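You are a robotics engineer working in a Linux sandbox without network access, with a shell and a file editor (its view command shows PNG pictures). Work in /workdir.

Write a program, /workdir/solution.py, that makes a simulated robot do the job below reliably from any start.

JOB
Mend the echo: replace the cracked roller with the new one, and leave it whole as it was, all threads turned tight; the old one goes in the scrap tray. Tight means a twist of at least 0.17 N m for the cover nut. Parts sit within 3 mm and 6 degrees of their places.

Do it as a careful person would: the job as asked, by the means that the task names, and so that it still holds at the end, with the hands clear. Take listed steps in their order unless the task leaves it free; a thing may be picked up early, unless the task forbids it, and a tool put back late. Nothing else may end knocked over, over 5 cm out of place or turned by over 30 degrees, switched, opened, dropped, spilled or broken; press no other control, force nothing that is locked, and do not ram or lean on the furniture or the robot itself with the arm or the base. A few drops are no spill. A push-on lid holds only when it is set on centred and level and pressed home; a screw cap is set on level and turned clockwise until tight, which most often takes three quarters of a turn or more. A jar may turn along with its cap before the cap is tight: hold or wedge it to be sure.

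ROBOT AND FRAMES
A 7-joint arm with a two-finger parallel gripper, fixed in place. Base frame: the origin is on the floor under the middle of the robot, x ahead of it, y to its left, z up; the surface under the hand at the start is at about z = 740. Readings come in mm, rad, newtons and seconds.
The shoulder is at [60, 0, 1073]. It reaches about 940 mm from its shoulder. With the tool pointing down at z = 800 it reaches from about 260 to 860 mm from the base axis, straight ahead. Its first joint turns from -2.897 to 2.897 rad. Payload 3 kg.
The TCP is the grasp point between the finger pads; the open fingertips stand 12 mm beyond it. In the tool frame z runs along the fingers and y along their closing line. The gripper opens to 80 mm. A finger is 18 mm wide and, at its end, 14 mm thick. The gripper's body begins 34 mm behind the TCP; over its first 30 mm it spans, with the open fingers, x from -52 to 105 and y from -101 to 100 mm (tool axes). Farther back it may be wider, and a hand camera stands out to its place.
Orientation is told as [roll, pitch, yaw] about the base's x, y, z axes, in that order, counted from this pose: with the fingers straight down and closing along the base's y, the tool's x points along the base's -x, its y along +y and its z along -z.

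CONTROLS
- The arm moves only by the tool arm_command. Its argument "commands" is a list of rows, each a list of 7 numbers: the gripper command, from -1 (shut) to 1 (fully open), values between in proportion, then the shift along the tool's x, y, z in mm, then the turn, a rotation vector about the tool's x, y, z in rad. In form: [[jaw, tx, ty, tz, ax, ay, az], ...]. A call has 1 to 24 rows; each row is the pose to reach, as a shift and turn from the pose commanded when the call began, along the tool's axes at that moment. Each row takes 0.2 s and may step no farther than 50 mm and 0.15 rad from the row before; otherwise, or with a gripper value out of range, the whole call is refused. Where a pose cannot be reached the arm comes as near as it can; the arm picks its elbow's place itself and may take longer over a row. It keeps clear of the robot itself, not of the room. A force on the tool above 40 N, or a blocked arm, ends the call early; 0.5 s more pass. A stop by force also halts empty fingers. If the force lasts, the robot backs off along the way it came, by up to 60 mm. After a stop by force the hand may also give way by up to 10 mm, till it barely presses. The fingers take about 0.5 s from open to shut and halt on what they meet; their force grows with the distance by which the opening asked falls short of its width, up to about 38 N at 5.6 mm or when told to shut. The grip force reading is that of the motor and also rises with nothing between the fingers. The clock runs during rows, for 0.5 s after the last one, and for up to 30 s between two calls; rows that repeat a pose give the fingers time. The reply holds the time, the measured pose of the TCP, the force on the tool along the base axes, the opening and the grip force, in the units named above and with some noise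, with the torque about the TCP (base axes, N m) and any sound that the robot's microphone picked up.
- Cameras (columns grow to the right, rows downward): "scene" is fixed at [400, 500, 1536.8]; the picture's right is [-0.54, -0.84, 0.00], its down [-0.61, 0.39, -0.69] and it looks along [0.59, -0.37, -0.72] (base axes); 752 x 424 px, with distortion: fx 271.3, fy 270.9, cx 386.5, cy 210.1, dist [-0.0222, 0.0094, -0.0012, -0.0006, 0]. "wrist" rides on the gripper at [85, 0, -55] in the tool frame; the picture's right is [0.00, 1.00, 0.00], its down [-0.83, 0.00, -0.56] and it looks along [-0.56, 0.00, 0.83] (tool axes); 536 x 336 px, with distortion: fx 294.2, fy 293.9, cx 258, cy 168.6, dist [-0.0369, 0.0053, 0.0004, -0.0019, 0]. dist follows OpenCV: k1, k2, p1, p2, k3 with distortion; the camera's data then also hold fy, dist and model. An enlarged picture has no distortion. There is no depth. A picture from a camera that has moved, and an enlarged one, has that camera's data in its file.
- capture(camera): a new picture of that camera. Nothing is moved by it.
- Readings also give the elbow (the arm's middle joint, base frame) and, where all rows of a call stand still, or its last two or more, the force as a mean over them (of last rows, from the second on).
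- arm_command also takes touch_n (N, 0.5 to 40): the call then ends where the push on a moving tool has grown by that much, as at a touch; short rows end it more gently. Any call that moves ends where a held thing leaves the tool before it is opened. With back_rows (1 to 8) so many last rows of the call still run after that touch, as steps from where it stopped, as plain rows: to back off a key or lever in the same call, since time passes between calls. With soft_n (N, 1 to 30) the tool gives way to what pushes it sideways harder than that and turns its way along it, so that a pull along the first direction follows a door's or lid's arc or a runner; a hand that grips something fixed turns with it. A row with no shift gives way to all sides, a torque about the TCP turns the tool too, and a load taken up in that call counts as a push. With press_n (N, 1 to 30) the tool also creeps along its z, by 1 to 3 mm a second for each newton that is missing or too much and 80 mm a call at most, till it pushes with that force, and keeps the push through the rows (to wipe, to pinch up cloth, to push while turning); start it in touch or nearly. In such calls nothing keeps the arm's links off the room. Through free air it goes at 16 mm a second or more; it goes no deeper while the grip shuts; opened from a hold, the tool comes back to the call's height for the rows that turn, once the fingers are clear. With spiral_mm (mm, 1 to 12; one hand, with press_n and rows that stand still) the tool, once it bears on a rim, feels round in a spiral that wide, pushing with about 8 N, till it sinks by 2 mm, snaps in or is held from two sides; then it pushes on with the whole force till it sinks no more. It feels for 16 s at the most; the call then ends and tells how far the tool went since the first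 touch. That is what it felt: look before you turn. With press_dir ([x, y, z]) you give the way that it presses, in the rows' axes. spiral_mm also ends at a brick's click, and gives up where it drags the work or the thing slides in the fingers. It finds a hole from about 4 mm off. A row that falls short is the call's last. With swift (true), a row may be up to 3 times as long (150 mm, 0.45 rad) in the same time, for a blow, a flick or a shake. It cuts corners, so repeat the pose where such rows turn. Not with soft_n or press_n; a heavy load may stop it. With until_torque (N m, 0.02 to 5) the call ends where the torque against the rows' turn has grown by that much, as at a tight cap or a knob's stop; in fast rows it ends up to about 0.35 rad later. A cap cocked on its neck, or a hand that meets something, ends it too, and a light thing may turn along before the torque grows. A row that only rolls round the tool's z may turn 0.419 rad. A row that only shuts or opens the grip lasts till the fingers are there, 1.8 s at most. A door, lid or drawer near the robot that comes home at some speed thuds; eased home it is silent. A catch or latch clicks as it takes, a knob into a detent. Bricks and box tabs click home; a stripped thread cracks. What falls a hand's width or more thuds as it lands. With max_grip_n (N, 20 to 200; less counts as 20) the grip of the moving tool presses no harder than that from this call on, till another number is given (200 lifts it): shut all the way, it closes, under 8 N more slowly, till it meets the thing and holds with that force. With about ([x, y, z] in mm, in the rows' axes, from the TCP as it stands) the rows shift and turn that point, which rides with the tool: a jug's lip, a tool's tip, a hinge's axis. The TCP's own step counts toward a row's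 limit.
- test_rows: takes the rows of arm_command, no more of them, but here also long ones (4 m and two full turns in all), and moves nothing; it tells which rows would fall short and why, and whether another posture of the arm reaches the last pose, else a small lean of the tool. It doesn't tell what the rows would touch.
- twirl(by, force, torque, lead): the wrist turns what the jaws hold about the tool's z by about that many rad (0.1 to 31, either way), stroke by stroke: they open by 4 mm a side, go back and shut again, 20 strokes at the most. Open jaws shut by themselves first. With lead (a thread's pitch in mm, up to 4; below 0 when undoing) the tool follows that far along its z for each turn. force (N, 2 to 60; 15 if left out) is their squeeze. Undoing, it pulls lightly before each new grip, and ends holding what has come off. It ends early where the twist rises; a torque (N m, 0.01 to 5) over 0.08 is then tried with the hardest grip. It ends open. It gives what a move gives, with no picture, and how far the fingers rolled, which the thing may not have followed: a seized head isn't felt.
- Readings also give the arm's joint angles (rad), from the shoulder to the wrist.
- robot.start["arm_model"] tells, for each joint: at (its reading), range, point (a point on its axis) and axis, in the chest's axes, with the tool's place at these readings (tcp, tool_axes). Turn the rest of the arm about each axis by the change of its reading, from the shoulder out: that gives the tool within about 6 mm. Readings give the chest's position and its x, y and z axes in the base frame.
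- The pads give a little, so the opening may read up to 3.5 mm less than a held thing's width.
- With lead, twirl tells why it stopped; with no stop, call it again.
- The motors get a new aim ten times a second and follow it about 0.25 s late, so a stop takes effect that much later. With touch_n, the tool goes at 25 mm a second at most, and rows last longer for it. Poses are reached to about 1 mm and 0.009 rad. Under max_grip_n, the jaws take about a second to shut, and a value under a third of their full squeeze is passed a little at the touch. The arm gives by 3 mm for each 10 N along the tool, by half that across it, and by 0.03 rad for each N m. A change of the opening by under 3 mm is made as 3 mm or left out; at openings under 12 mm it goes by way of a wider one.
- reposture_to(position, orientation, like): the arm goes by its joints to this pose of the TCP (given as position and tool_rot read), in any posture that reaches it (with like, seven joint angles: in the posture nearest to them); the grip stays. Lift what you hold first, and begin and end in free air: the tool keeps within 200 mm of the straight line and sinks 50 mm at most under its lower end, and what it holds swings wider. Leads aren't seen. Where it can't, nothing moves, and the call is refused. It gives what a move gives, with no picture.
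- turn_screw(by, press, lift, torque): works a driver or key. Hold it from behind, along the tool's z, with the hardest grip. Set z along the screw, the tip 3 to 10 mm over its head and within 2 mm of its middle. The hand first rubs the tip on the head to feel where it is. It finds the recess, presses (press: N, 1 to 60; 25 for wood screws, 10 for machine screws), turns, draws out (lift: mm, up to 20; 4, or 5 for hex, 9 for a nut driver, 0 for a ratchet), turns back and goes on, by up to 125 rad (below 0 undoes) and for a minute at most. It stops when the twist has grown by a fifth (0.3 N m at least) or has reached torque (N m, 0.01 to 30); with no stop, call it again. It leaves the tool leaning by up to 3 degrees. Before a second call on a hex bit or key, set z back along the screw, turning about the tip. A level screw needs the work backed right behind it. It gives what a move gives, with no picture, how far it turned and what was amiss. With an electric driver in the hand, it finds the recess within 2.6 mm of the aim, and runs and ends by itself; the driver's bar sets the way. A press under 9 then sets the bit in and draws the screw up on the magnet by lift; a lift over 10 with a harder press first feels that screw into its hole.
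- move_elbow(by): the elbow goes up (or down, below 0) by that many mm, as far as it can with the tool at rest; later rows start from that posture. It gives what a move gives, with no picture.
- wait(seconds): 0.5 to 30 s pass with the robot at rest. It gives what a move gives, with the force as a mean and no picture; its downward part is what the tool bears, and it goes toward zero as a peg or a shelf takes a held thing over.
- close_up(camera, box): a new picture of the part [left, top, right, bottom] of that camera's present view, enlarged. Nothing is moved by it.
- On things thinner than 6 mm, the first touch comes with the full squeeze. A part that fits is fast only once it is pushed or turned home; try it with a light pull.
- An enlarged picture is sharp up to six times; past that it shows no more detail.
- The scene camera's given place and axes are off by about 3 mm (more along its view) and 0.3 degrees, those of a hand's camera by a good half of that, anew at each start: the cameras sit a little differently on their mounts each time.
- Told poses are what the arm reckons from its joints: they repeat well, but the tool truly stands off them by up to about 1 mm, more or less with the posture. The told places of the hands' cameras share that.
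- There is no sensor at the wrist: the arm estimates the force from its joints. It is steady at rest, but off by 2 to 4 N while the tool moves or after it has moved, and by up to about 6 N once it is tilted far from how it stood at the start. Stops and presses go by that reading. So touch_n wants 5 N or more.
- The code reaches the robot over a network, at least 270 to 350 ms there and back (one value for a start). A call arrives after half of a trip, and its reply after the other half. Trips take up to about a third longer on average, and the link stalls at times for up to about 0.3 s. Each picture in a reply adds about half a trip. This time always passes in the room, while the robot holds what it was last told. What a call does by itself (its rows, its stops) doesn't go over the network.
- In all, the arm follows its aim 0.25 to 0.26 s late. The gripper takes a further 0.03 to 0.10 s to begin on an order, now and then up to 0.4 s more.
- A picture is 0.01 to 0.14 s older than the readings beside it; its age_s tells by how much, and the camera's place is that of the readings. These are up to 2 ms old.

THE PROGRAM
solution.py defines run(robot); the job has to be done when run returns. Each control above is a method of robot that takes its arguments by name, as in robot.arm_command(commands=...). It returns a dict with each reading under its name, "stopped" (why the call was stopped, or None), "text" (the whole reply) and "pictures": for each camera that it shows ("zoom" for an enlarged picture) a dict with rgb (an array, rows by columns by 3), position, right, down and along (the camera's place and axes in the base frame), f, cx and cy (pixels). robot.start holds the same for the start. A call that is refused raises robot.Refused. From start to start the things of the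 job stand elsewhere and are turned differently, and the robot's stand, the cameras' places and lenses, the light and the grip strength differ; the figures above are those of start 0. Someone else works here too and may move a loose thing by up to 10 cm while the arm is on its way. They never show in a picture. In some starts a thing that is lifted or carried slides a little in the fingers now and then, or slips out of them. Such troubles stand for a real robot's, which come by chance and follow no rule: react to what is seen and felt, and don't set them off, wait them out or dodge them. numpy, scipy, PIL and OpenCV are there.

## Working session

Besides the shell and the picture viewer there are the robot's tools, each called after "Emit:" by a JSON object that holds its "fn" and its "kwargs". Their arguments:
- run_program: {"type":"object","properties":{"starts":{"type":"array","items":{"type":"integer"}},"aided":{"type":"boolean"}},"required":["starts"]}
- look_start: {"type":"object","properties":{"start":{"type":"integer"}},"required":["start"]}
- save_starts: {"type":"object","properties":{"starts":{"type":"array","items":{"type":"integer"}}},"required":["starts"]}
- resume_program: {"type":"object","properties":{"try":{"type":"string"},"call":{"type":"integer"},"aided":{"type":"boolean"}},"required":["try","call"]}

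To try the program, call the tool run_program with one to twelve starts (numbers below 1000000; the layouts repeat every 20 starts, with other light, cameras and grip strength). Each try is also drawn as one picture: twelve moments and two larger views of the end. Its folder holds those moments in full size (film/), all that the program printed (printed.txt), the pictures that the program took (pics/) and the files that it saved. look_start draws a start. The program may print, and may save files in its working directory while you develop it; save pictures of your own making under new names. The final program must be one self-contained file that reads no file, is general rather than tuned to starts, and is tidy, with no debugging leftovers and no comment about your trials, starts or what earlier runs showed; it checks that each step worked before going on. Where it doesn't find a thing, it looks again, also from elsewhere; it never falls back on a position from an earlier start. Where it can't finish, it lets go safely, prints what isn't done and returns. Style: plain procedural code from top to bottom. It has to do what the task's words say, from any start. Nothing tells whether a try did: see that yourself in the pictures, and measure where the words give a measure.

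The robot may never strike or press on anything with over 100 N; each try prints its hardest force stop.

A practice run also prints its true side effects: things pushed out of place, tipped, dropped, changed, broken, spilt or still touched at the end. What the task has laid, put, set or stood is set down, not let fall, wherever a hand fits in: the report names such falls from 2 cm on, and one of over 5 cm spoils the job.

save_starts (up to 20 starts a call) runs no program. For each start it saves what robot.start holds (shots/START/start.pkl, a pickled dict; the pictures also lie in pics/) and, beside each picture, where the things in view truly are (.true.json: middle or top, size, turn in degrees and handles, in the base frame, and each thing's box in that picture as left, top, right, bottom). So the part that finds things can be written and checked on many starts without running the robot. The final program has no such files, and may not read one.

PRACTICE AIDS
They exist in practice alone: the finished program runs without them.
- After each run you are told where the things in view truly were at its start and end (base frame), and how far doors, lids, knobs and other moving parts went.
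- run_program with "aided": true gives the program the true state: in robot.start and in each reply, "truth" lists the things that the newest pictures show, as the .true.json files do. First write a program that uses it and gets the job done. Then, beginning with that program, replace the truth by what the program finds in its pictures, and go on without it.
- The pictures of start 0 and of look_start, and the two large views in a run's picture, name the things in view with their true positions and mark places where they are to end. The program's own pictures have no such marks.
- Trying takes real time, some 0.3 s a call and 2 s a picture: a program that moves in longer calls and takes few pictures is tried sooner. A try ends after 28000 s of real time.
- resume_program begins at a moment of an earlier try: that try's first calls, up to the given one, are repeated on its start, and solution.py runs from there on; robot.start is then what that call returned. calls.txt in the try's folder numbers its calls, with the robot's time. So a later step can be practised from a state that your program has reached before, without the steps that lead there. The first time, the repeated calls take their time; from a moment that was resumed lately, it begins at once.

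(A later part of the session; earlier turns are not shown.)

```bash
cd /workdir && cat src/f_find.py src/g_job.py
```

```text
# ---------------------------------------------------------------- finding the echo, the tray and the new roller

def survey(angle, reach=490.0):
    angle = np.clip(angle, -1.4, 1.9)
    travel(at_height(SHOULDER + reach * heading(angle)[:2], 1070.0), angle, 0.33, 80.0)
    return look()


def find_echo(scene):
    """Find the echo, measure it and the hand camera's mounting, and return the views from high up."""
    hint = azimuth(deck_candidates([scene, S.first_view], 1)[0])
    for middle in (hint, azimuth(S.position), hint + 1.0, hint - 1.0):
        views = [survey(middle + side) for side in (-0.4, 0.0, 0.4)]
        pose, share = find_deck(views)
        if share < 0.8:
            guess = deck_candidates(views, 1)[0]
            views.append(survey(azimuth(guess), np.clip(reach_of(guess) - 60, 380, 600)))
            pose, share = find_deck(views)
        if share > 0.72:
            break
    else:
        raise Unfinished('the echo was not found')
    S.echo = face_front(views, pose)
    S.cover_side = min((0.0, np.pi), key=lambda side: abs(wrist_turn(S.echo[2] + side, S.echo) - 0.6))
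    for yaw, z, back in ((S.echo[2] + np.pi / 2, 980, 50), (azimuth(pose) + 2.35, 910, 50),
                         (azimuth(pose) + 0.8, 910, 40), (azimuth(pose) - 0.8, 910, 50)):
        travel(at_height(pose, z) - back * heading(yaw), yaw)
        views.append(look())
    share = calibrate(views)
    print('calibrated', S.echo, S.mount, share)
    if share < 0.55:
        raise Unfinished('the echo could not be measured')
    return views[:-3]


def check_echo(view):
    """Measure the echo anew in a view from nearby."""
    pose, share, found = fit_edges([view], deck_outline, S.echo, (2, 2, 0.02), (8, 4, 2))
    print('  echo', (pose - S.echo) * [1, 1, 57.3], round(share, 2), found)
    if share < 0.4:
        rough, rough_share = find_deck([view])
        rough[2] = S.echo[2] + wrap(2 * (rough[2] - S.echo[2])) / 2
        if rough_share > 0.6:
            pose, share, found = fit_edges([view], deck_outline, rough, (2, 2, 0.02), (8, 4, 2))
    if share > 0.4:
        S.echo = pose


def map_room(views):
    """Map the table and find the tray. Returns the middle of the new roller."""
    for more in ((), ((0.8, 490), (-0.8, 490)), ((-0.4, 380), (0.4, 380), (0.4, 600), (-0.4, 600))):
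        views = views + [survey(azimuth(S.echo) + side, reach) for side, reach in more]
        map_table(views)
        trays = [tray for tray in map(find_tray, views) if tray]
        middles = square_grid(S.echo, 600, 2.5, TABLE_Z + ROLLER.height / 2).reshape(-1, 3)
        middles = middles[map_value(S.on_table, middles) & (map_value(S.room, middles) < 1)
                          & (echo_distance(middles) > 10)]
        upright = np.broadcast_to(np.eye(3), (len(middles), 3, 3))
        scores = np.max([pose_scores([view], ROLLER, middles, upright, 1.9) for view in views], axis=0)
        print('roller', scores.max(), middles[np.argmax(scores)])
        if trays and scores.max() > 0.6:
            S.tray = max(trays, key=lambda tray: (tray.whole, tray.area)).pose
            return middles[np.argmax(scores)]
    raise Unfinished('the new roller or the scrap tray was not found')


def check_tray():
    """Measure the tray anew from above."""
    for yaw in view_yaws(at_height(S.tray, TABLE_Z)):
        tray = find_tray(look_at(at_height(S.tray, TABLE_Z), yaw, 200))
        print('  tray', tray, S.tray)
        if tray:
            S.tray = tray.pose
            if tray.whole:
                return
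    raise Setback('the scrap tray was not seen')


# ---------------------------------------------------------------- finding a part

def resting_poses(item, around, half, step):
    """Middles and axes of the ways in which a part can lie within half (mm) of a point."""
    part, ground = item.part, height_map(but=item)
    if part is COVER:
        yaws = yaw_of(item.axes) + np.arange(-half, half + 1, step) / 110
        choices = [euler_axes([(0, pitch, yaw) for pitch in np.linspace(-0.6, 0.6, 13)]) for yaw in yaws]
    else:
        ground = -widened(-ground, 4)
        yaws = np.arange(0, 2 * np.pi, np.pi / (12 if half < 30 else 6))
        choices = [euler_axes([(0, eighths * np.pi / 4, yaw)]) for eighths in range(3 if part is ROLLER else 5)
                   for yaw in (yaws if eighths % 4 else [0])]
    spots, skin = square_grid(around, half, step, 0.0).reshape(-1, 3), surface_of(part, part.radius / 2)
    middles, axes = [], []
    for tips in choices:
        heights = np.array([-headroom(ground, spots, skin @ tip.T) for tip in tips])
        middles.append(spots + heights.min(0)[:, None] * UP)
        axes.append(tips[heights.argmin(0)])
    for z in np.linspace(part.seat, part.tip, 4)[:3]:
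        if np.linalg.norm(on_echo(item.place, z)[:2] - around[:2]) < 1.4 * half:
            middles.append([on_echo(item.place, z)])
            axes.append([seated_axes()])
    return np.vstack(middles), np.vstack(axes)


def is_leaning(part, axes):
    return part is not COVER and 0.3 < abs(axes[2, 2]) < 0.95


def likeliest(views, item, around, half, step, count):
    """The resting poses that the views confirm best, as scores, middles and axes, all well apart."""
    middles, axes = resting_poses(item, around, half, step)
    scores = pose_scores(views, item.part, middles, axes, 0.65 * step)
    scores *= 1 - 0.002 * np.minimum(np.linalg.norm((middles - item.middle)[:, :2], axis=-1), 120)
    scores[(reach_of(middles) > 830) | ~map_value(S.on_table, middles)] = 0
    for other in S.items:
        if other is not item and not other.lost and COVER not in (other.part, item.part):
            scores[np.linalg.norm(middles - other.middle, axis=-1) < 11] = 0
    poses = []
    for _ in range(count):
        best = np.argmax(scores)
        poses.append((scores[best], middles[best], axes[best]))
        alike = (axes[:, :, 2] @ axes[best, :, 2] > 0.8) | (half > 30)
        scores[alike & (np.linalg.norm(middles - middles[best], axis=-1) < min(20, half / 2))] = 0
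    return poses


def sliding(part, axes, reach):
    """The freedom of a part that keeps its height and its tilt."""
    turn = 0.05 if part is COVER else 0.3 * (abs(axes[2, 2]) < 0.97)
    return freedom_of(reach * np.eye(3)[:2], [turn * UP] if turn else [])


def is_other_roller(views, item, middle, axes):
    """Whether a roller is plainly not the one sought: the old one is brown where the new one is black."""
    points = middle + 0.85 * surface_of(ROLLER, 2.0)[None] @ axes.T
    colours = np.log(np.hstack([sample(view.rgb, project(view, points)) for view in views]) + 5.0)
    redness = np.median(colours[..., 0] - colours[..., 1])
    print('  worn', round(redness, 2))
    return redness < 0.22 if item.worn else redness > 0.42


def best_pose(views, item):
    """The score, middle and axes of the pose near a part's last one that two close views confirm best."""
    part = item.part

    def slid(middle, axes, bonus=0.0):
        score, *pose = fit_pose(views, part, middle, axes, sliding(part, axes, 3), 0.7)
        return (score + bonus - 0.07 * is_leaning(part, axes), *pose)

    fits = S.fits = [slid(item.middle, item.axes, 0.05 * (not item.lost))]
    if fits[0][0] > 0.7 and not item.lost and part is not COVER:
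        return fits[0]
    fits += [slid(middle, axes) for _, middle, axes in likeliest(views, item, item.middle, 16, 2.0, 5)]
    for _, middle, axes in sorted(fits, key=lambda fit: -fit[0])[:2]:
        turns = axes.T * [[0.4], [0.1], [0.04]] if part is COVER else 0.5 * axes.T[:2]
        for over in (1, -1) if part in (NUT, CAP) else (1,):
            score, *pose = fit_pose(views, part, middle, axes * (1, over, over), freedom_of(5 * np.eye(3), turns), 0.7)
            fits.append((score - 0.07, *pose))
    return max(fits, key=lambda fit: fit[0])


def locate(item):
    """Look at a part closely from two sides and note how it lies. Tells whether it is there."""
    part, point = item.part, item.middle
    height = max(TRAVEL_Z - point[2], 150 if part is COVER else 75)
    views = [look_at(point, yaw, height, part is not COVER) for yaw in view_yaws(point)[:2]]
    score, middle, axes = best_pose(views, item)
    print('  locate', item.name, np.array([fit[0] for fit in S.fits]), middle, middle - point, 'tilt', round(np.degrees(np.arccos(np.clip(axes[2, 2], -1, 1)))))
    if score < LEAST_SCORE or len(misses_near(item, middle)) > 4:
        return False
    if part is ROLLER and is_other_roller(views, item, middle, axes):
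        return False
    item.middle, item.axes, item.lost = middle, axes, False
    return True


def search(item):
    """Look for a part round where it was last, and then farther off."""
    last, axes, item.lost = item.middle, item.axes, True
    for offset in [np.zeros(3)] + [200 * heading(azimuth(last) + k * np.pi / 3) for k in (3, 2, 4, 1, 5, 0)]:
        around = at_height(last + offset, map_value(widened(height_map(), 30), last + offset).clip(0, DECK_Z))
        if not (map_value(S.on_table, around) and 300 < reach_of(around) < 820):
            continue
        views = [look_at(around, yaw, 170) for yaw in view_yaws(around)]
        if echo_distance(around) < 0:
            check_echo(views[0])
        item.middle, item.axes = last, axes
        guesses = likeliest(views, item, around, 120, 4.0 if item.part is COVER else 3.0, 5)
        print('  search', item.name, around, *[f"| {g[0]:.2f} {g[1].round()} {g[2][2, 2]:.1f}" for g in guesses])
        for score, item.middle, item.axes in guesses:
            if score > 0.6 * LEAST_SCORE and locate(item):
                return
    item.middle, item.axes = last, axes
    raise Missing(f'the {item.name} was not found')


def find(item):
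    if item.lost or not locate(item):
        search(item)


def inspect_held():
    """Measure how the held part sits between the fingers."""
    part, (x, y, z) = S.held.part, S.axes.T
    middle, axes = S.position + S.axes @ S.held_middle, S.axes @ S.held_axes
    if part is COVER:
        view, freedom = look(), freedom_of([y, 12 * x, 20 * z], [0.15 * y])
    else:
        view, freedom = look_closely(middle, 3), freedom_of([y, 7 * x, 7 * z], [0.3 * y])
    score, seen_middle, seen_axes = fit_pose([view], part, middle, axes, freedom, 0.4)
    step = np.r_[(seen_middle - middle) @ S.axes, Rotation.from_matrix(seen_axes @ axes.T).as_rotvec() @ S.axes]
    step[1] = 0.0
    sight = np.r_[unit((middle - eye_of(view)) @ S.axes), 0, 0, 0]
    across = step - (step @ sight) * sight
    print('  held', S.held.name, round(score, 2), step, 'along', round(step @ sight, 1), 'across', across[[0, 2]])
    if score > (0.2 if part is COVER else 0.4):
        has_slid = np.linalg.norm(across * [1, 1, 1, 20, 20, 20]) > 1.5 or abs(step @ sight) > 3.5
        S.held_middle, S.held_axes = nudged(S.held_middle, S.held_axes, step if has_slid else across / 2)


# ---------------------------------------------------------------- where a part is

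def on_pin(item):
    """Whether a part sits on its stud or spindle, at whatever height."""
    turned = item.part is COVER and abs(np.sin(yaw_of(item.axes) - S.echo[2])) > 0.04
    return (np.linalg.norm(in_echo_frame(item.middle)[:2] - item.place) < 3.5 and not turned
            and item.middle[2] < item.part.tip and abs(item.axes[2, 2]) > 0.97)


def is_fitted(item):
    return item.fast and on_pin(item) and abs(item.middle[2] - item.part.seat) < 3


def is_off(item):
    """Whether a nut is off its stud and off the cover."""
    return not on_pin(item) and item.middle[2] < COVER.seat


def is_aside(item):
    """Whether a part waits on its spot on the deck or lies on the table."""
    if item.spot and np.linalg.norm(in_echo_frame(item.middle)[:2] - item.spot) < 8:
        return item.axes[2, 2] > 0.97
    return echo_distance(item.middle + surface_of(item.part, 6.0) @ item.axes.T, knobs=0).min() > -3


def is_scrapped(item):
    check_tray()
    inside = (item.middle - at_height(S.tray, TABLE_Z)) @ turn_z(S.tray[2])
    return abs(inside[:2]).max() < 42 and inside[2] < 24


# ---------------------------------------------------------------- taking and setting down

def lower_round(tcp, yaw, pitch):
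    """Bring the open fingers down round a part."""
    move(tcp + 20 * UP, yaw, pitch, touch_n=10)
    move(tcp, yaw, pitch, touch_n=8)
    if np.linalg.norm(S.position - tcp) > 4:
        raise Setback('the fingers met something on their way down')


def aim_at(item, yaw, height, opening):
    """Take a last look from over a part and note its exact place."""
    part = item.part
    view = look_at(item.middle, yaw, height, part is not COVER, opening)
    score, middle, axes = fit_pose([view], part, item.middle, item.axes, sliding(part, item.axes, 4), 0.5)
    print('  aim', item.name, round(score, 2), middle - item.middle)
    if on_pin(item):
        check_echo(view if part is COVER else look())
        item.middle = on_echo(item.place, item.middle[2])
    elif score < 0.7 * LEAST_SCORE:
        raise Setback(f'the {item.name} is not where it was')
    else:
        item.middle, item.axes = middle, axes


def align_held():
    """The pads have turned the held part till its sides lie along them."""
    if S.held_width == S.held.part.width:
        up = unit(S.held_axes[:, 2] * [1, 0, 1])
        S.held_axes = np.stack([np.cross((0, 1, 0), up), (0, 1, 0), up], -1)


def grasp(item):
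    grip, old_yaw = choose_grasp(item), yaw_of(item.axes)
    item.misses.append((item.middle, grip.yaw, grip.pitch))
    aim_at(item, grip.yaw, 160 if grip.pitch else 130 if item.part is COVER else 72, grip.opening)
    tcp, yaw = item.middle + grip.offset, grip.yaw + wrap(yaw_of(item.axes) - old_yaw)
    if grip.pitch:
        travel(tcp + 120 * UP, yaw, grip.pitch)
    else:
        move(tcp + 60 * UP, yaw)
    lower_round(tcp, yaw, grip.pitch)
    send([[jaw, 0, 0, 0, 0, 0, 0] for jaw in (jaw_for(grip.span - 2), -1)], max_grip_n=item.part.squeeze)
    if not grip.width - 3 < S.opening < grip.span + 3:
        raise Setback(f'the fingers missed the {item.name}')
    item.misses.clear()
    note_hold(item, grip.width)
    align_held()
    rise(S.position[2] + 15, step=6)


def let_go():
    note_release()
    set_grip(S.opening + 10)
    rise(max(TRAVEL_Z, S.position[2] + 40))


def set_down(tcp, yaw, pitch):
    """Lower the held part till it stands, and let go."""
    item = S.held
    carry(tcp + 10 * UP, yaw, pitch)
    if move(tcp + 7 * UP, yaw, pitch, touch_n=7):
        move(tcp - 6 * UP * (abs(pitch) < 0.3), yaw, pitch, step=1.5, touch_n=6)
    print('  set down', item.name, S.position - tcp)
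    floor = tcp[2] + (S.axes @ S.held_middle)[2]
    let_go()
    item.middle[2] = floor


def level_pitch():
    """The tool's pitch at which the held part is upright, or None if it is held too askew for that."""
    pitch = levelling_pitch(S.held.part, S.held_axes)
    if abs(pitch) > 0.15 or S.held_width != S.held.part.width:
        return None
    return pitch if abs(pitch) > 0.03 else 0.0


def set_aside():
    """Stand the held part on its spot on the deck, or on the table, as upright as the hand can."""
    item, pitch = S.held, level_pitch()
    if item.spot and pitch is not None and map_value(widened(height_map(), 16), on_echo(item.spot, 0.0)) < 813:
        yaw = S.echo[2] + np.pi / 2
        return set_down(resting_tcps(on_echo(item.spot, 0.0), DECK_Z, yaw, pitch), yaw, pitch)
    cost, *pose = table_place()
    if cost >= RULED_OUT:
        raise Unfinished(f'there is no room on the table for the {item.name}')
    return set_down(*pose)


def scrap():
    set_down(*tray_place()[1:])


# ---------------------------------------------------------------- the nuts

def nut_tcp(item):
    return at_height(item.middle, NUT.seat + 5 * (1 - min(item.strokes / THREAD_STROKES, 1)) + NUT.grip)


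def first_yaw(item, sense):
    """The tool's yaw at which a stroke begins; sense 1 tightens."""
    return azimuth(on_echo(item.place, 0.0)) + 0.3 + sense * np.pi / 2


def stroke(sense, sink=0.0, **options):
    """Shut the fingers on a nut and turn it half a turn."""
    turns = [[-1, 0, 0, sink, 0, 0, sense * np.pi * k / 8] for k in (1, 2, 3, 4, 5, 6, 7, 8, 8)]
    shutting = [[jaw_for(NUT.width - 2), 0, 0, 0, 0, 0, 0], [-1, 0, 0, sink, 0, 0, 0]]
    done = send(shutting + turns, max_grip_n=NUT.squeeze, **options)
    if done and abs(S.opening - NUT.width) > 3:
        raise Setback('the fingers missed the cover nut')
    return done


def swing_back(item, sense):
    """Let go of the nut, which has drawn the hand towards its axis, and turn back to the start of a stroke."""
    item.middle = at_height((item.middle + S.position) / 2, item.middle[2])
    jaw, tcp, yaw = jaw_for(NUT.width + 9), nut_tcp(item), first_yaw(item, sense)
    turn = wrist_turn(S.angles[2], tcp) - wrist_turn(yaw, tcp)
    send([[jaw, 0, 0, 0, 0, 0, angle] for angle in np.linspace(0, turn, int(abs(turn) / 0.4) + 2)])
    move(tcp, yaw)


def unscrew(item):
    """Turn a nut till a light pull lifts it off its stud."""
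    yaw = first_yaw(item, -1)
    aim_at(item, yaw, 72, NUT.width + 10)
    lower_round(nut_tcp(item), yaw, 0.0)
    for _ in range(2 * THREAD_STROKES):
        if stroke(-1):
            item.strokes = max(item.strokes - 1, 0)
            item.middle = nut_tcp(item) - NUT.grip * UP
            if item.strokes == 0:
                note_hold(item, NUT.width)
                if rise(S.position[2] + 5, touch_n=7):
                    return
                S.held = None
        swing_back(item, -1)
    raise Setback('the cover nut does not come off')


def tighten(item):
    """Run a nut down its thread, and on till its twist has stopped the hand three times."""
    stops = 0
    for _ in range(3 * THREAD_STROKES):
        start = S.angles[2]
        if item.strokes < THREAD_STROKES:
            item.strokes += stroke(1, sink=1.0 * (item.strokes < 2))
        elif not stroke(1, until_torque=0.22):
            stops += 'torque' in S.stopped and abs(wrap(start - S.angles[2])) < 1.4
            print('  stop', stops, wrap(start - S.angles[2]))
        swing_back(item, 1)
        if stops == 3:
            return
    raise Setback('the cover nut does not get tight')


# ---------------------------------------------------------------- fitting a part

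def fitting_yaw(item):
    if item.part is COVER:
        return yaw_of(seated_axes())
    return first_yaw(item, 1) if item.part is NUT else S.echo[2] + np.pi / 2


def tcp_over_pin(item, z, pitch):
    return on_echo(item.place, z) - tool_axes(fitting_yaw(item), pitch) @ S.held_middle


def slide_on(item, pitch):
    """Lower the held part over its pin, feeling for it where needed. Tells whether it went all the way."""
    part, yaw = item.part, fitting_yaw(item)
    end = tcp_over_pin(item, part.seat + 5 * (part is NUT), pitch)
    for z in (part.tip + 7, part.tip + 3):
        move(tcp_over_pin(item, z, pitch), yaw, pitch, touch_n=8)
    S.heard = ''
    print('  over', item.name, S.position - tcp_over_pin(item, part.tip + 3, pitch), pitch)
    if move(end + 4 * UP, yaw, pitch, touch_n=6):
        move(end - 4 * UP, yaw, pitch, step=1.5, touch_n=6)
    print('  touch', S.position - end)
    if S.position[2] > end[2] + 2 or part is CAP:
        send([[-1, 0, 0, 0, 0, 0, 0]] * 4, press_n=12 if part is CAP else 8, spiral_mm=4,
             press_dir=(-UP @ S.axes).tolist())
        print('  spiral', S.position - end)
    return S.position[2] < end[2] + 2.5 and (part is not CAP or 'snap' in S.heard)


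def fit():
    """Put the held part in its place on the echo; one that is held askew is first stood on the table."""
    item = S.held
    for _ in range(3):
        pitch = level_pitch()
        if pitch is None:
            break
        carry(tcp_over_pin(item, item.part.tip + 10, pitch), fitting_yaw(item), pitch)
        if item.part is not COVER:
            check_echo(look())
        inspect_held()
        pitch = level_pitch()
        if pitch is not None and slide_on(item, pitch):
            if item.part is NUT:
                note_release().middle = on_echo(item.place, NUT.seat)
                tighten(item)
                rise(TRAVEL_Z)
            else:
                let_go()
            item.middle, item.axes, item.fast = on_echo(item.place, item.part.seat), seated_axes(), True
            return
    set_aside()


# ---------------------------------------------------------------- the job

def back_off():
    """Get the hand clear after a setback, standing down what it still holds."""
    if S.held is not None:
        set_aside()
    else:
        set_grip(min(S.opening + 10, 80))
        rise(max(TRAVEL_Z, S.position[2]))


def bring(item, is_done, put):
    """Take a part and put it somewhere, over and over, till it is seen to be there."""
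    troubled = False
    for _ in range(16):
        try:
            if troubled:
                troubled = False
                back_off()
            find(item)
            if is_done(item):
                return
            item.fast = False
            if item.part is NUT and on_pin(item):
                unscrew(item)
            else:
                grasp(item)
            put()
        except (Setback, S.robot.Refused) as reason:
            print(f'Trying again: {reason}')
            troubled = True
    raise Unfinished(f'the {item.name} could not be put in its place')


def mend():
    views = find_echo(view_of(S.robot.start['pictures']['scene'], on_hand=False))
    new_middle = map_room(views)
    nuts = [new_item('cover nut', NUT, stud, spot) for stud, spot in zip(STUDS, NUT_SPOTS)]
    cover = new_item('head cover', COVER, COVER_MIDDLE)
    cap = new_item('roller cap', CAP, SPINDLE, CAP_SPOT)
    old = new_item('cracked roller', ROLLER, SPINDLE, worn=True)
    new = new_item('new roller', ROLLER, SPINDLE)
    new.middle = new_middle
    S.items = [*nuts, cover, cap, old, new]
    map_strangers()
    for nut in nuts:
        try:
            bring(nut, is_off, set_aside)
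        except Missing:
            if nut.fast:
                raise
            print('A cover nut is out of sight; it may lie under the cover.')
    for item in (cover, *nuts, cap):
        if item.lost or not is_aside(item):
            bring(item, is_aside, set_aside)
    bring(old, is_scrapped, scrap)
    for item in (new, cap, cover, *nuts):
        bring(item, is_fitted, fit)
    bring(old, is_scrapped, scrap)


def run(robot):
    S.robot, S.held, S.mount, S.heard = robot, None, np.zeros(6), ''
    read(robot.start)
    S.jaw, S.first_view = jaw_for(S.opening), view_of(robot.start['pictures']['wrist'])
    try:
        mend()
        print('The new roller is in, the echo is closed and the cracked roller is in the scrap tray.')
    except Unfinished as reason:
        print(f'Not done: {reason}')
    back_off()
    rise(1000.0)
```

```bash
cd /workdir && cat src/b_vision.py src/c_parts.py
```

```text
# ---------------------------------------------------------------- pictures and edges

def view_of(picture, on_hand=True):
    """A picture with its camera as told, and the pose of the hand that carries it."""
    return SimpleNamespace(
        rgb=picture['rgb'], grey=picture['rgb'].astype(np.float32) @ np.float32([0.5, 0.4, 0.1]),
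        told_eye=np.array(picture['position'], float),
        told_axes=np.array([picture['right'], picture['down'], picture['along']], float).T,
        focal=np.array([picture['f'], picture.get('fy', picture['f'])]),
        centre=np.array([picture['cx'], picture['cy']]) - 0.5, dist=picture.get('dist', np.zeros(5)),
        on_hand=on_hand, position=S.position, axes=S.axes, opening=S.opening)


def eye_of(view):
    return view.told_eye + view.axes @ S.mount[:3] * view.on_hand


def project(view, points):
    """Pixels of points in the base frame, with the hand camera's mounting error taken out."""
    axes = Rotation.from_rotvec(view.axes @ S.mount[3:] * view.on_hand).as_matrix() @ view.told_axes
    local = (points - eye_of(view)) @ axes
    depth = np.maximum(local[..., 2], 1.0)
    x, y = np.clip(local[..., 0] / depth, -2, 2), np.clip(local[..., 1] / depth, -2, 2)
    k1, k2, p1, p2, k3 = view.dist
    r2 = x * x + y * y
    scale = 1 + r2 * (k1 + r2 * (k2 + r2 * k3))
    bent = np.stack([x * scale + 2 * p1 * x * y + p2 * (r2 + 2 * x * x),
                     y * scale + 2 * p2 * x * y + p1 * (r2 + 2 * y * y)], -1)
    return np.where(local[..., 2:] > 1, bent * view.focal + view.centre, -1e4)


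def shown(view, points, pixels, margin=2):
    """Which of the points are inside the picture and not behind a finger."""
    rows, columns = view.grey.shape
    inside = (pixels > margin).all(-1) & (pixels < np.array([columns, rows]) - 1 - margin).all(-1)
    if not view.on_hand:
        return inside
    eye = (eye_of(view) - view.position) @ view.axes
    ray = (points - eye_of(view)) @ view.axes
    share = -eye[0] / np.minimum(ray[..., 0], -1e-6)
    hit = eye + share[..., None] * ray
    return inside & ~((share < 0.9) & (hit[..., 2] < 22) & (abs(hit[..., 1]) > view.opening / 2 - 6))


def sample(image, pixels):
    """Image values at an array (rows, columns, 2) of pixel places."""
    return cv2.remap(image, pixels.astype(np.float32), None, cv2.INTER_LINEAR, borderMode=cv2.BORDER_REPLICATE)


def gradient(grey, blur):
    smooth = cv2.GaussianBlur(np.log(grey + 20), (0, 0), blur)
    return np.dstack([cv2.Sobel(smooth, cv2.CV_32F, 1, 0), cv2.Sobel(smooth, cv2.CV_32F, 0, 1)]) * blur / 8


def edge_pixels(view, points, tangents):
    """Pixels of an outline and the normals that point to its left, which is a top face's inside."""
    pixels = project(view, points)
    along = unit(project(view, points + 0.2 * tangents) - pixels)
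    return pixels, np.stack([along[..., 1], -along[..., 0]], -1)


def edge_support(view, slopes, outline):
    """How well each of many outlines lies on the picture's edges, from 0 to 1, for edges in four directions."""
    points, tangents, sides, weights = outline
    pixels, normals = edge_pixels(view, points, tangents)
    slope = sample(slopes, pixels)
    across = (slope * normals).sum(-1)
    along2 = (slope * slope).sum(-1) - across ** 2
    support = across ** 2 / (across ** 2 + 4 * along2 + 0.018 ** 2) * (across * sides >= 0)
    seen = weights * shown(view, points, pixels)
    shares = (normals @ np.array([(1, 0.7, 0, -0.7), (0, 0.7, 1, 0.7)])) ** 2
    found, sought, whole = ((values[:, None] @ shares)[:, 0]
                            for values in (support * seen, seen.clip(0), weights.clip(0)))
    return found / np.maximum(sought, 0.8 * whole + 1e-6)


def find_edges(view, outline, reach):
    """The strongest edge within reach (pixels) of each point of an outline, and how many were sought."""
    points, tangents, sides, weights = outline
    pixels, normals = edge_pixels(view, points, tangents)
    index = np.flatnonzero(shown(view, points, pixels, reach + 2) & (weights > 0))
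    pixels, normals, sides = pixels[index], normals[index], sides[index, None]
    steps = np.arange(-reach - 2, reach + 2.1, 0.25)
    lines = pixels[:, None] + steps[:, None] * normals[:, None]
    aside = normals[:, None, ::-1] * [1, -1]
    profile = sum(map_coordinates(view.grey, np.moveaxis(lines + k * aside, -1, 0)[::-1], order=1, mode='nearest')
                  for k in (-1, 0, 1)) / 3
    slope = 4 * gaussian_filter1d(profile, 3, axis=1, order=1)
    slope = np.where(sides == 0, abs(slope), slope * sides)
    best = np.argmax(slope[:, 8:-8], axis=1) + 8
    before, peak, after = (slope[np.arange(len(index)), best + k] for k in (-1, 0, 1))
    offset = steps[best] + 0.125 * (before - after) / np.minimum(before - 2 * peak + after, -1e-6)
    good = (peak > 1 + 0.02 * profile.mean(1)) & (peak > before) & (peak > after)
    return index[good], (pixels + offset[:, None] * normals)[good], normals[good], len(index)


def fit_edges(views, outline_of, start, spread, reaches):
    """Fit the numbers of outline_of(numbers, view) to the edges in the views.

    spread is how far each number may be from its start. Returns the numbers, the share of the
    visible outline that was found on an edge, and how many points that is.
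    """
    start, spread = np.array(start, float), np.array(spread, float)
    numbers = start.copy()
    for reach in reaches:
        edges = [find_edges(view, outline_of(numbers, view), reach) for view in views]

        def misfit(trial):
            return np.concatenate([((project(view, outline_of(trial, view)[0][index]) - pixels) * normals).sum(-1)
                                   for view, (index, pixels, normals, _) in zip(views, edges)])

        for _ in range(5):
            errors = misfit(numbers)
            jacobian = np.array([misfit(numbers + 0.01 * step) - errors for step in np.diag(spread)]).T / 0.01
            trust = 1 / (1 + (errors / (0.2 * reach)) ** 2)
            normal = jacobian.T @ (jacobian * trust[:, None]) + np.eye(len(spread))
            numbers -= spread * np.linalg.solve(normal, jacobian.T @ (errors * trust) + (numbers - start) / spread)
    found = int((abs(misfit(numbers)) < 0.4 * reaches[-1]).sum())
    return numbers, found / max(1, sum(edge[3] for edge in edges)), found


def polyline(corners, step, value, z):
    """Points and tangents along level, straight edges, and a value repeated for each."""
    points, tangents = [], []
    for a, b in zip(at_height(corners[:-1], z), at_height(corners[1:], z)):
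        count = max(1, round(np.linalg.norm(b - a) / step))
        points += [a + (b - a) * (i + 0.5) / count for i in range(count)]
        tangents += [unit(b - a)] * count
    return np.array(points), np.array(tangents), np.full(len(points), value)


# ---------------------------------------------------------------- the echo

DECK_EDGES = polyline(np.array([(-1, -1), (1, -1), (1, 1), (-1, 1), (-1, -1)]) * DECK_HALF, 4.0, 1, DECK_Z)


def deck_outline(pose, view=None):
    """The deck's edges for a pose; a fourth number raises them."""
    points, tangents, sides = DECK_EDGES
    return placed(points, pose) + sum(pose[3:]) * UP, tangents @ turn_z(pose[2]).T, sides, np.ones(len(sides))


def deck_candidates(views, count=4):
    """Poses at which a bright rectangle of the deck's size and height shows in the views."""
    grid = square_grid((0, 0), 900, 3.0, DECK_Z)
    field, seen = np.zeros(grid.shape[:2] + (2,), np.float32), np.zeros(grid.shape[:2], np.float32)
    for view in views:
        pixels = project(view, grid)
        visible = shown(view, grid, pixels, 5)
        slope = gradient(sample(cv2.GaussianBlur(view.grey, (0, 0), 0.7), pixels), 1.3)
        field += visible[..., None] * slope / (np.linalg.norm(slope, axis=-1, keepdims=True) + 0.08)
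        seen += visible
    field /= np.sqrt(np.maximum(seen, 1))[..., None]
    best, best_yaw = np.zeros_like(seen), np.zeros_like(seen)
    for yaw in np.arange(0, np.pi, np.pi / 60):
        points, tangents = deck_outline((0, 0, yaw))[:2]
        kernel = np.zeros((97, 97, 2), np.float32)
        cells = np.round(points[:, :2] / 3).astype(int) + 48
        np.add.at(kernel, (cells[:, 1], cells[:, 0]), np.cross(UP, tangents)[:, :2])
        score = sum(cv2.filter2D(field[..., k], -1, kernel[..., k]) for k in (0, 1))
        best_yaw[score > best] = yaw
        best = np.maximum(best, score)
    best[(reach_of(grid) < 250) | (reach_of(grid) > 850)] = 0
    poses = []
    for _ in range(count):
        cell = np.unravel_index(np.argmax(best), best.shape)
        poses.append(np.array([*grid[cell][:2], best_yaw[cell]]))
        best[np.linalg.norm(grid - grid[cell], axis=-1) < 50] = 0
    return poses


def find_deck(views):
    """The deck's pose, up to a half turn, and the share of its outline that the best view confirms."""
    results = []
    for pose in deck_candidates(views):
        for view in views:
            fitted, share, found = fit_edges([view], deck_outline, [*pose, 0], (5, 5, 0.05, 5), (7, 4, 3))
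            results.append((min(share, found / len(DECK_EDGES[0]) / 0.8), fitted[:3]))
    share, pose = max(results, key=lambda result: result[0])
    return pose, share


def face_front(views, pose):
    """Turn a deck pose by half a turn if the dark cover lies on its rear half."""
    strip = np.stack(np.meshgrid(np.arange(-60, 61, 5.0), np.arange(-35, -19, 5.0)), -1)
    brightness = []
    for yaw in (pose[2], pose[2] + np.pi):
        points = placed(at_height(strip, COVER.seat + COVER.height / 2), (pose[0], pose[1], yaw))
        values = [sample(view.grey, project(view, points))[shown(view, points, project(view, points))]
                  for view in views]
        brightness.append(np.median(np.concatenate(values)))
    return np.array([pose[0], pose[1], wrap(pose[2] + np.pi * (brightness[0] > brightness[1]))])


def calibrate(views):
    """Fit the echo's pose and the hand camera's mounting error to the deck as seen from all sides."""
    def outline_of(numbers, view):
        S.mount = numbers[3:]
        return deck_outline(numbers[:3])

    numbers, share, _ = fit_edges(views, outline_of, [*S.echo, *S.mount],
                                  (5, 5, 0.05, 2, 2, 3, 0.005, 0.005, 0.005), (9, 6, 3, 2))
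    S.echo, S.mount = numbers[:3], numbers[3:]
    return share


# ---------------------------------------------------------------- the table and the loose things

def echo_distance(points, knobs=11.0):
    """Level distance from the echo's body and the knobs on its front; below 0 over it."""
    outside = abs(in_echo_frame(points)[..., :2] + (0, knobs / 2)) - (120, 80 + knobs / 2)
    return np.linalg.norm(np.maximum(outside, 0), axis=-1) + np.minimum(outside.max(-1), 0)


def behind_echo(eye, points):
    crossings = [points + (eye - points) * (z - points[..., 2:]) / (eye[2] - points[..., 2:])
                 for z in (TABLE_Z + 25, DECK_Z)]
    return (echo_distance(points) < 0) | (echo_distance(crossings[0]) < 0) | (echo_distance(crossings[1]) < 0)


def colours_at(view, points):
    """Log colours at a grid of points on the table, and where the view shows them."""
    pixels = project(view, points)
    colours = np.log(sample(cv2.GaussianBlur(view.rgb.astype(np.float32), (0, 0), 1.2), pixels) + 5)
    return colours, shown(view, points, pixels, 4) & ~behind_echo(eye_of(view), points)


def distance_map(mask):
    return cv2.distanceTransform(np.uint8(mask), cv2.DIST_L2, 5) * CELL


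def map_cells(values, points):
    last = len(values) - 1
    cells = np.clip(np.round((points[..., :2] / MAP_HALF + 1) * last / 2).astype(int), 0, last)
    return cells[..., 1], cells[..., 0]


def map_value(values, points):
    return values[map_cells(values, points)]


def map_table(views):
    """Map the table by its colour: the bare room round each spot, and where the hand may meet clutter."""
    grid = square_grid((0, 0), MAP_HALF, CELL, TABLE_Z)
    gap = echo_distance(grid)
    layers = [colours_at(view, grid) for view in views]
    near = np.concatenate([(colours[..., 0] - colours[..., 2])[seen & (gap > 25) & (gap < 130)]
                           for colours, seen in layers])
    counts, bounds = np.histogram(near, np.arange(-0.5, 0.7, 0.01))
    tint = bounds[np.argmax(gaussian_filter1d(counts.astype(float), 2))] + 0.005
    bare = np.zeros(gap.shape, bool)
    clutter = np.float32((reach_of(grid) > 450) & (gap > 30))
    for colours, seen in layers:
        warmth = colours[..., 0] - colours[..., 2] - tint
        plain = seen & (abs(warmth) < 0.07) & (np.linalg.norm(np.gradient(colours[..., 1]), axis=0) < 0.06)
        bare |= plain
        if plain.any():
            light_wood = (colours[..., 0] > np.median(colours[..., 0][plain])) & ~is_red(colours)
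            clutter = np.where(seen & (warmth > 0.3), 0.1 * light_wood, clutter)
    bare = cv2.morphologyEx(np.uint8(bare), cv2.MORPH_OPEN, np.ones((5, 5), np.uint8))
    _, labels, stats, _ = cv2.connectedComponentsWithStats(bare, connectivity=4)
    bare = np.isin(labels, [k for k in np.unique(labels[gap < 60]) if k and stats[k, cv2.CC_STAT_AREA] > 400])
    if not bare.any():
        raise Unfinished('no bare table was found')
    hull = cv2.convexHull(np.argwhere(bare)[:, ::-1].astype(np.int32))
    S.room = distance_map(bare)
    S.on_table = distance_map(cv2.fillConvexPoly(np.zeros(gap.shape, np.uint8), hull, 1) == 0) < 25
    S.clutter = cv2.morphologyEx(np.float32(clutter * ~bare), cv2.MORPH_OPEN, np.ones((9, 9), np.uint8))
    S.clutter_depth = distance_map(S.clutter > 0.5)


def is_red(colours):
    red, green, blue = np.moveaxis(colours, -1, 0)
    return (red - green > 0.42) & (red - green > 1.25 * (green - blue))


def find_tray(view):
    """The red tray's pose and area, and whether the view shows all of it; None if it shows none."""
    grid = square_grid(eye_of(view), 600, 3.0, TABLE_Z + 13)
    colours, seen = colours_at(view, grid)
    red = np.uint8(is_red(colours) & seen & map_value(S.on_table, grid))
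    red = cv2.morphologyEx(red, cv2.MORPH_CLOSE, np.ones((5, 5), np.uint8))
    best = None
    for contour in cv2.findContours(red, cv2.RETR_EXTERNAL, cv2.CHAIN_APPROX_NONE)[0]:
        middle, sides, angle = cv2.minAreaRect(np.float32(grid[contour[:, 0, 1], contour[:, 0, 0], :2]))
        area = 9 * cv2.contourArea(contour)
        if area > 2500 and max(sides) < 140 and (best is None or area > best.area):
            best = SimpleNamespace(pose=np.array([*middle, np.radians(angle)]), area=area,
                                   whole=min(sides) > 92 and area > 0.8 * sides[0] * sides[1])
    return best


# ---------------------------------------------------------------- the parts in pictures

def round_outline(part, middles, axes, eye):
    """The edges of round parts as seen from eye: points, tangents, sides and weights."""
    middles, axis = middles[..., None, :], axes[..., None, :, 2]
    sight = eye - middles
    upper = (sight * axis).sum(-1, keepdims=True) > 0
    axis = np.where(upper, axis, -axis)
    over = (sight * axis).sum(-1, keepdims=True)
    flat = sight - over * axis
    toward = unit(flat)
    aside = np.cross(axis, toward)
    tables = [np.array([(*ring, angle, 0) for ring in rings
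                        for angle in np.linspace(0, 2 * np.pi, 48 // len(rings), endpoint=False)]
                       + [(part.radius, far, 0, 1, angle, 1) for angle in np.linspace(-1.1, 1.1, 12)]
                       + [(part.radius, depth, 0, 1, angle, 2) for angle in (-1.5, 1.5)
                          for depth in np.linspace(near + 2, far - 2, 4)])
              for rings, (near, far) in ((part.above, part.wall), (part.below, part.height - np.flip(part.wall)))]
    radius, depth, sides, weights, angle, kind = np.split(np.where(upper, *tables), 6, axis=-1)
    points = middles + (part.height / 2 - depth) * axis + radius * (np.cos(angle) * toward + np.sin(angle) * aside)
    tangents = np.where(kind == 2, axis, np.cos(angle) * aside - np.sin(angle) * toward)
    distance = np.linalg.norm(sight, axis=-1, keepdims=True)
    wall = np.clip((np.linalg.norm(flat, axis=-1, keepdims=True) - part.radius) / distance / 0.3, 0, 1)
    face = np.clip((over - part.height / 2) / distance / 0.2, 0, 1)
    weights *= np.where(kind > 0, wall, np.where((radius < 0.8 * part.radius) | (np.cos(angle) > 0), face, depth != 1))
    return points, tangents, sides[..., 0], weights[..., 0]


def cover_edges():
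    """Points, tangents and thicknesses of the end frames and ears, and of the clear hood's long edges."""
    half = [polyline(np.array(corners, float), step, thickness, z) for corners, step, thickness, z in (
        ([(79.5, 13), (79.5, 25), (73.5, 25), (73.5, -25), (79.5, -25), (79.5, -13)], 5.0, 3.0, 10.0),
        ([(82, -12), (110, -12), (110, 12), (82, 12)], 5.0, 3.0, 10.0),
        ([(70, 25), (-70, 25)], 14.0, 0.0, 10.0), ([(70, 25), (-70, 25)], 20.0, 0.0, -10.0))]
    points, tangents, thicknesses = (np.concatenate(column) for column in zip(*half))
    return np.vstack([points, points * [-1, -1, 1]]), np.vstack([tangents, -tangents]), np.tile(thicknesses, 2)


COVER_EDGES = cover_edges()


def cover_outline(middles, axes, eye):
    points, tangents, thicknesses = COVER_EDGES
    points = middles[..., None, :] + points @ np.swapaxes(axes, -1, -2)
    tangents = np.broadcast_to(tangents @ np.swapaxes(axes, -1, -2), points.shape)
    up = axes[..., None, :, 2]
    facing = ((eye - points) * np.cross(tangents, up)).sum(-1) > 0
    return points - (facing * thicknesses)[..., None] * up, tangents, np.zeros(facing.shape), np.ones(facing.shape)


def part_outline(part, middles, axes, view):
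    if part is COVER:
        return cover_outline(middles, axes, eye_of(view))
    return round_outline(part, middles, axes, eye_of(view))


def pixels_per_mm(view, points):
    return view.focal[0] / np.median(np.linalg.norm(points - eye_of(view), axis=-1))


def pose_scores(views, part, middles, axes, grain):
    """How well the views confirm each of many poses of a part, from 0 to 1; grain is the error allowed.

    Of several views the best two count, each by its weakest direction, so that straight edges don't pass for a part.
    """
    scores = np.zeros((len(views), len(middles), 4))
    for view, row in zip(views, scores):
        slopes = gradient(view.grey, max(0.9, 0.6 * grain * pixels_per_mm(view, middles)))
        for first in range(0, len(middles), 2000):
            some = slice(first, first + 2000)
            row[some] = edge_support(view, slopes, part_outline(part, middles[some], axes[some], view))
    if len(views) == 1:
        return scores[0].mean(-1)
    return np.sqrt(np.sort(scores.min(-1).clip(0), axis=0)[-2:].prod(0))


def nudged(middles, axes, steps):
    return middles + steps[..., :3], Rotation.from_rotvec(steps[..., 3:]).as_matrix() @ axes


def fit_pose(views, part, middle, axes, freedom, grain):
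    """The score, middle and axes of the pose that fits the views best.

    Each row of freedom is a shift and a turn by which the part may be off the given pose, either way.
    """
    random = np.random.default_rng(0)
    freedom = np.array(freedom, float)
    count = 250 * len(freedom) ** 2
    best = np.zeros((1, len(freedom)))
    for spread, coarseness in ((1.0, 0.8), (0.3, 0.4), (0.15, 0.1), (0.06, 0.0)):
        tries = random.choice(best, count) + spread * random.uniform(-1, 1, (count, len(freedom)))
        tries = np.vstack([best, np.clip(tries, -1, 1)])
        scores = pose_scores(views, part, *nudged(middle, axes, tries @ freedom), grain + coarseness)
        best = tries[np.argsort(0.04 * np.linalg.norm(tries, axis=-1) - scores)[:round(100 * spread)]]
        best = np.vstack([best, np.zeros(len(freedom))])

    def outline_of(numbers, view):
        return part_outline(part, *nudged(middle, axes, numbers @ freedom), view)

    scale = pixels_per_mm(views[0], middle)
    numbers = fit_edges(views, outline_of, best[0], np.full(len(freedom), 0.1),
                        (max(2, round(0.6 * scale)), max(2, round(0.35 * scale))))[0]
    return (scores.max(), *nudged(middle, axes, numbers @ freedom))


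def freedom_of(shifts=(), turns=()):
    return [[*shift, 0, 0, 0] for shift in shifts] + [[0, 0, 0, *turn] for turn in turns]
```

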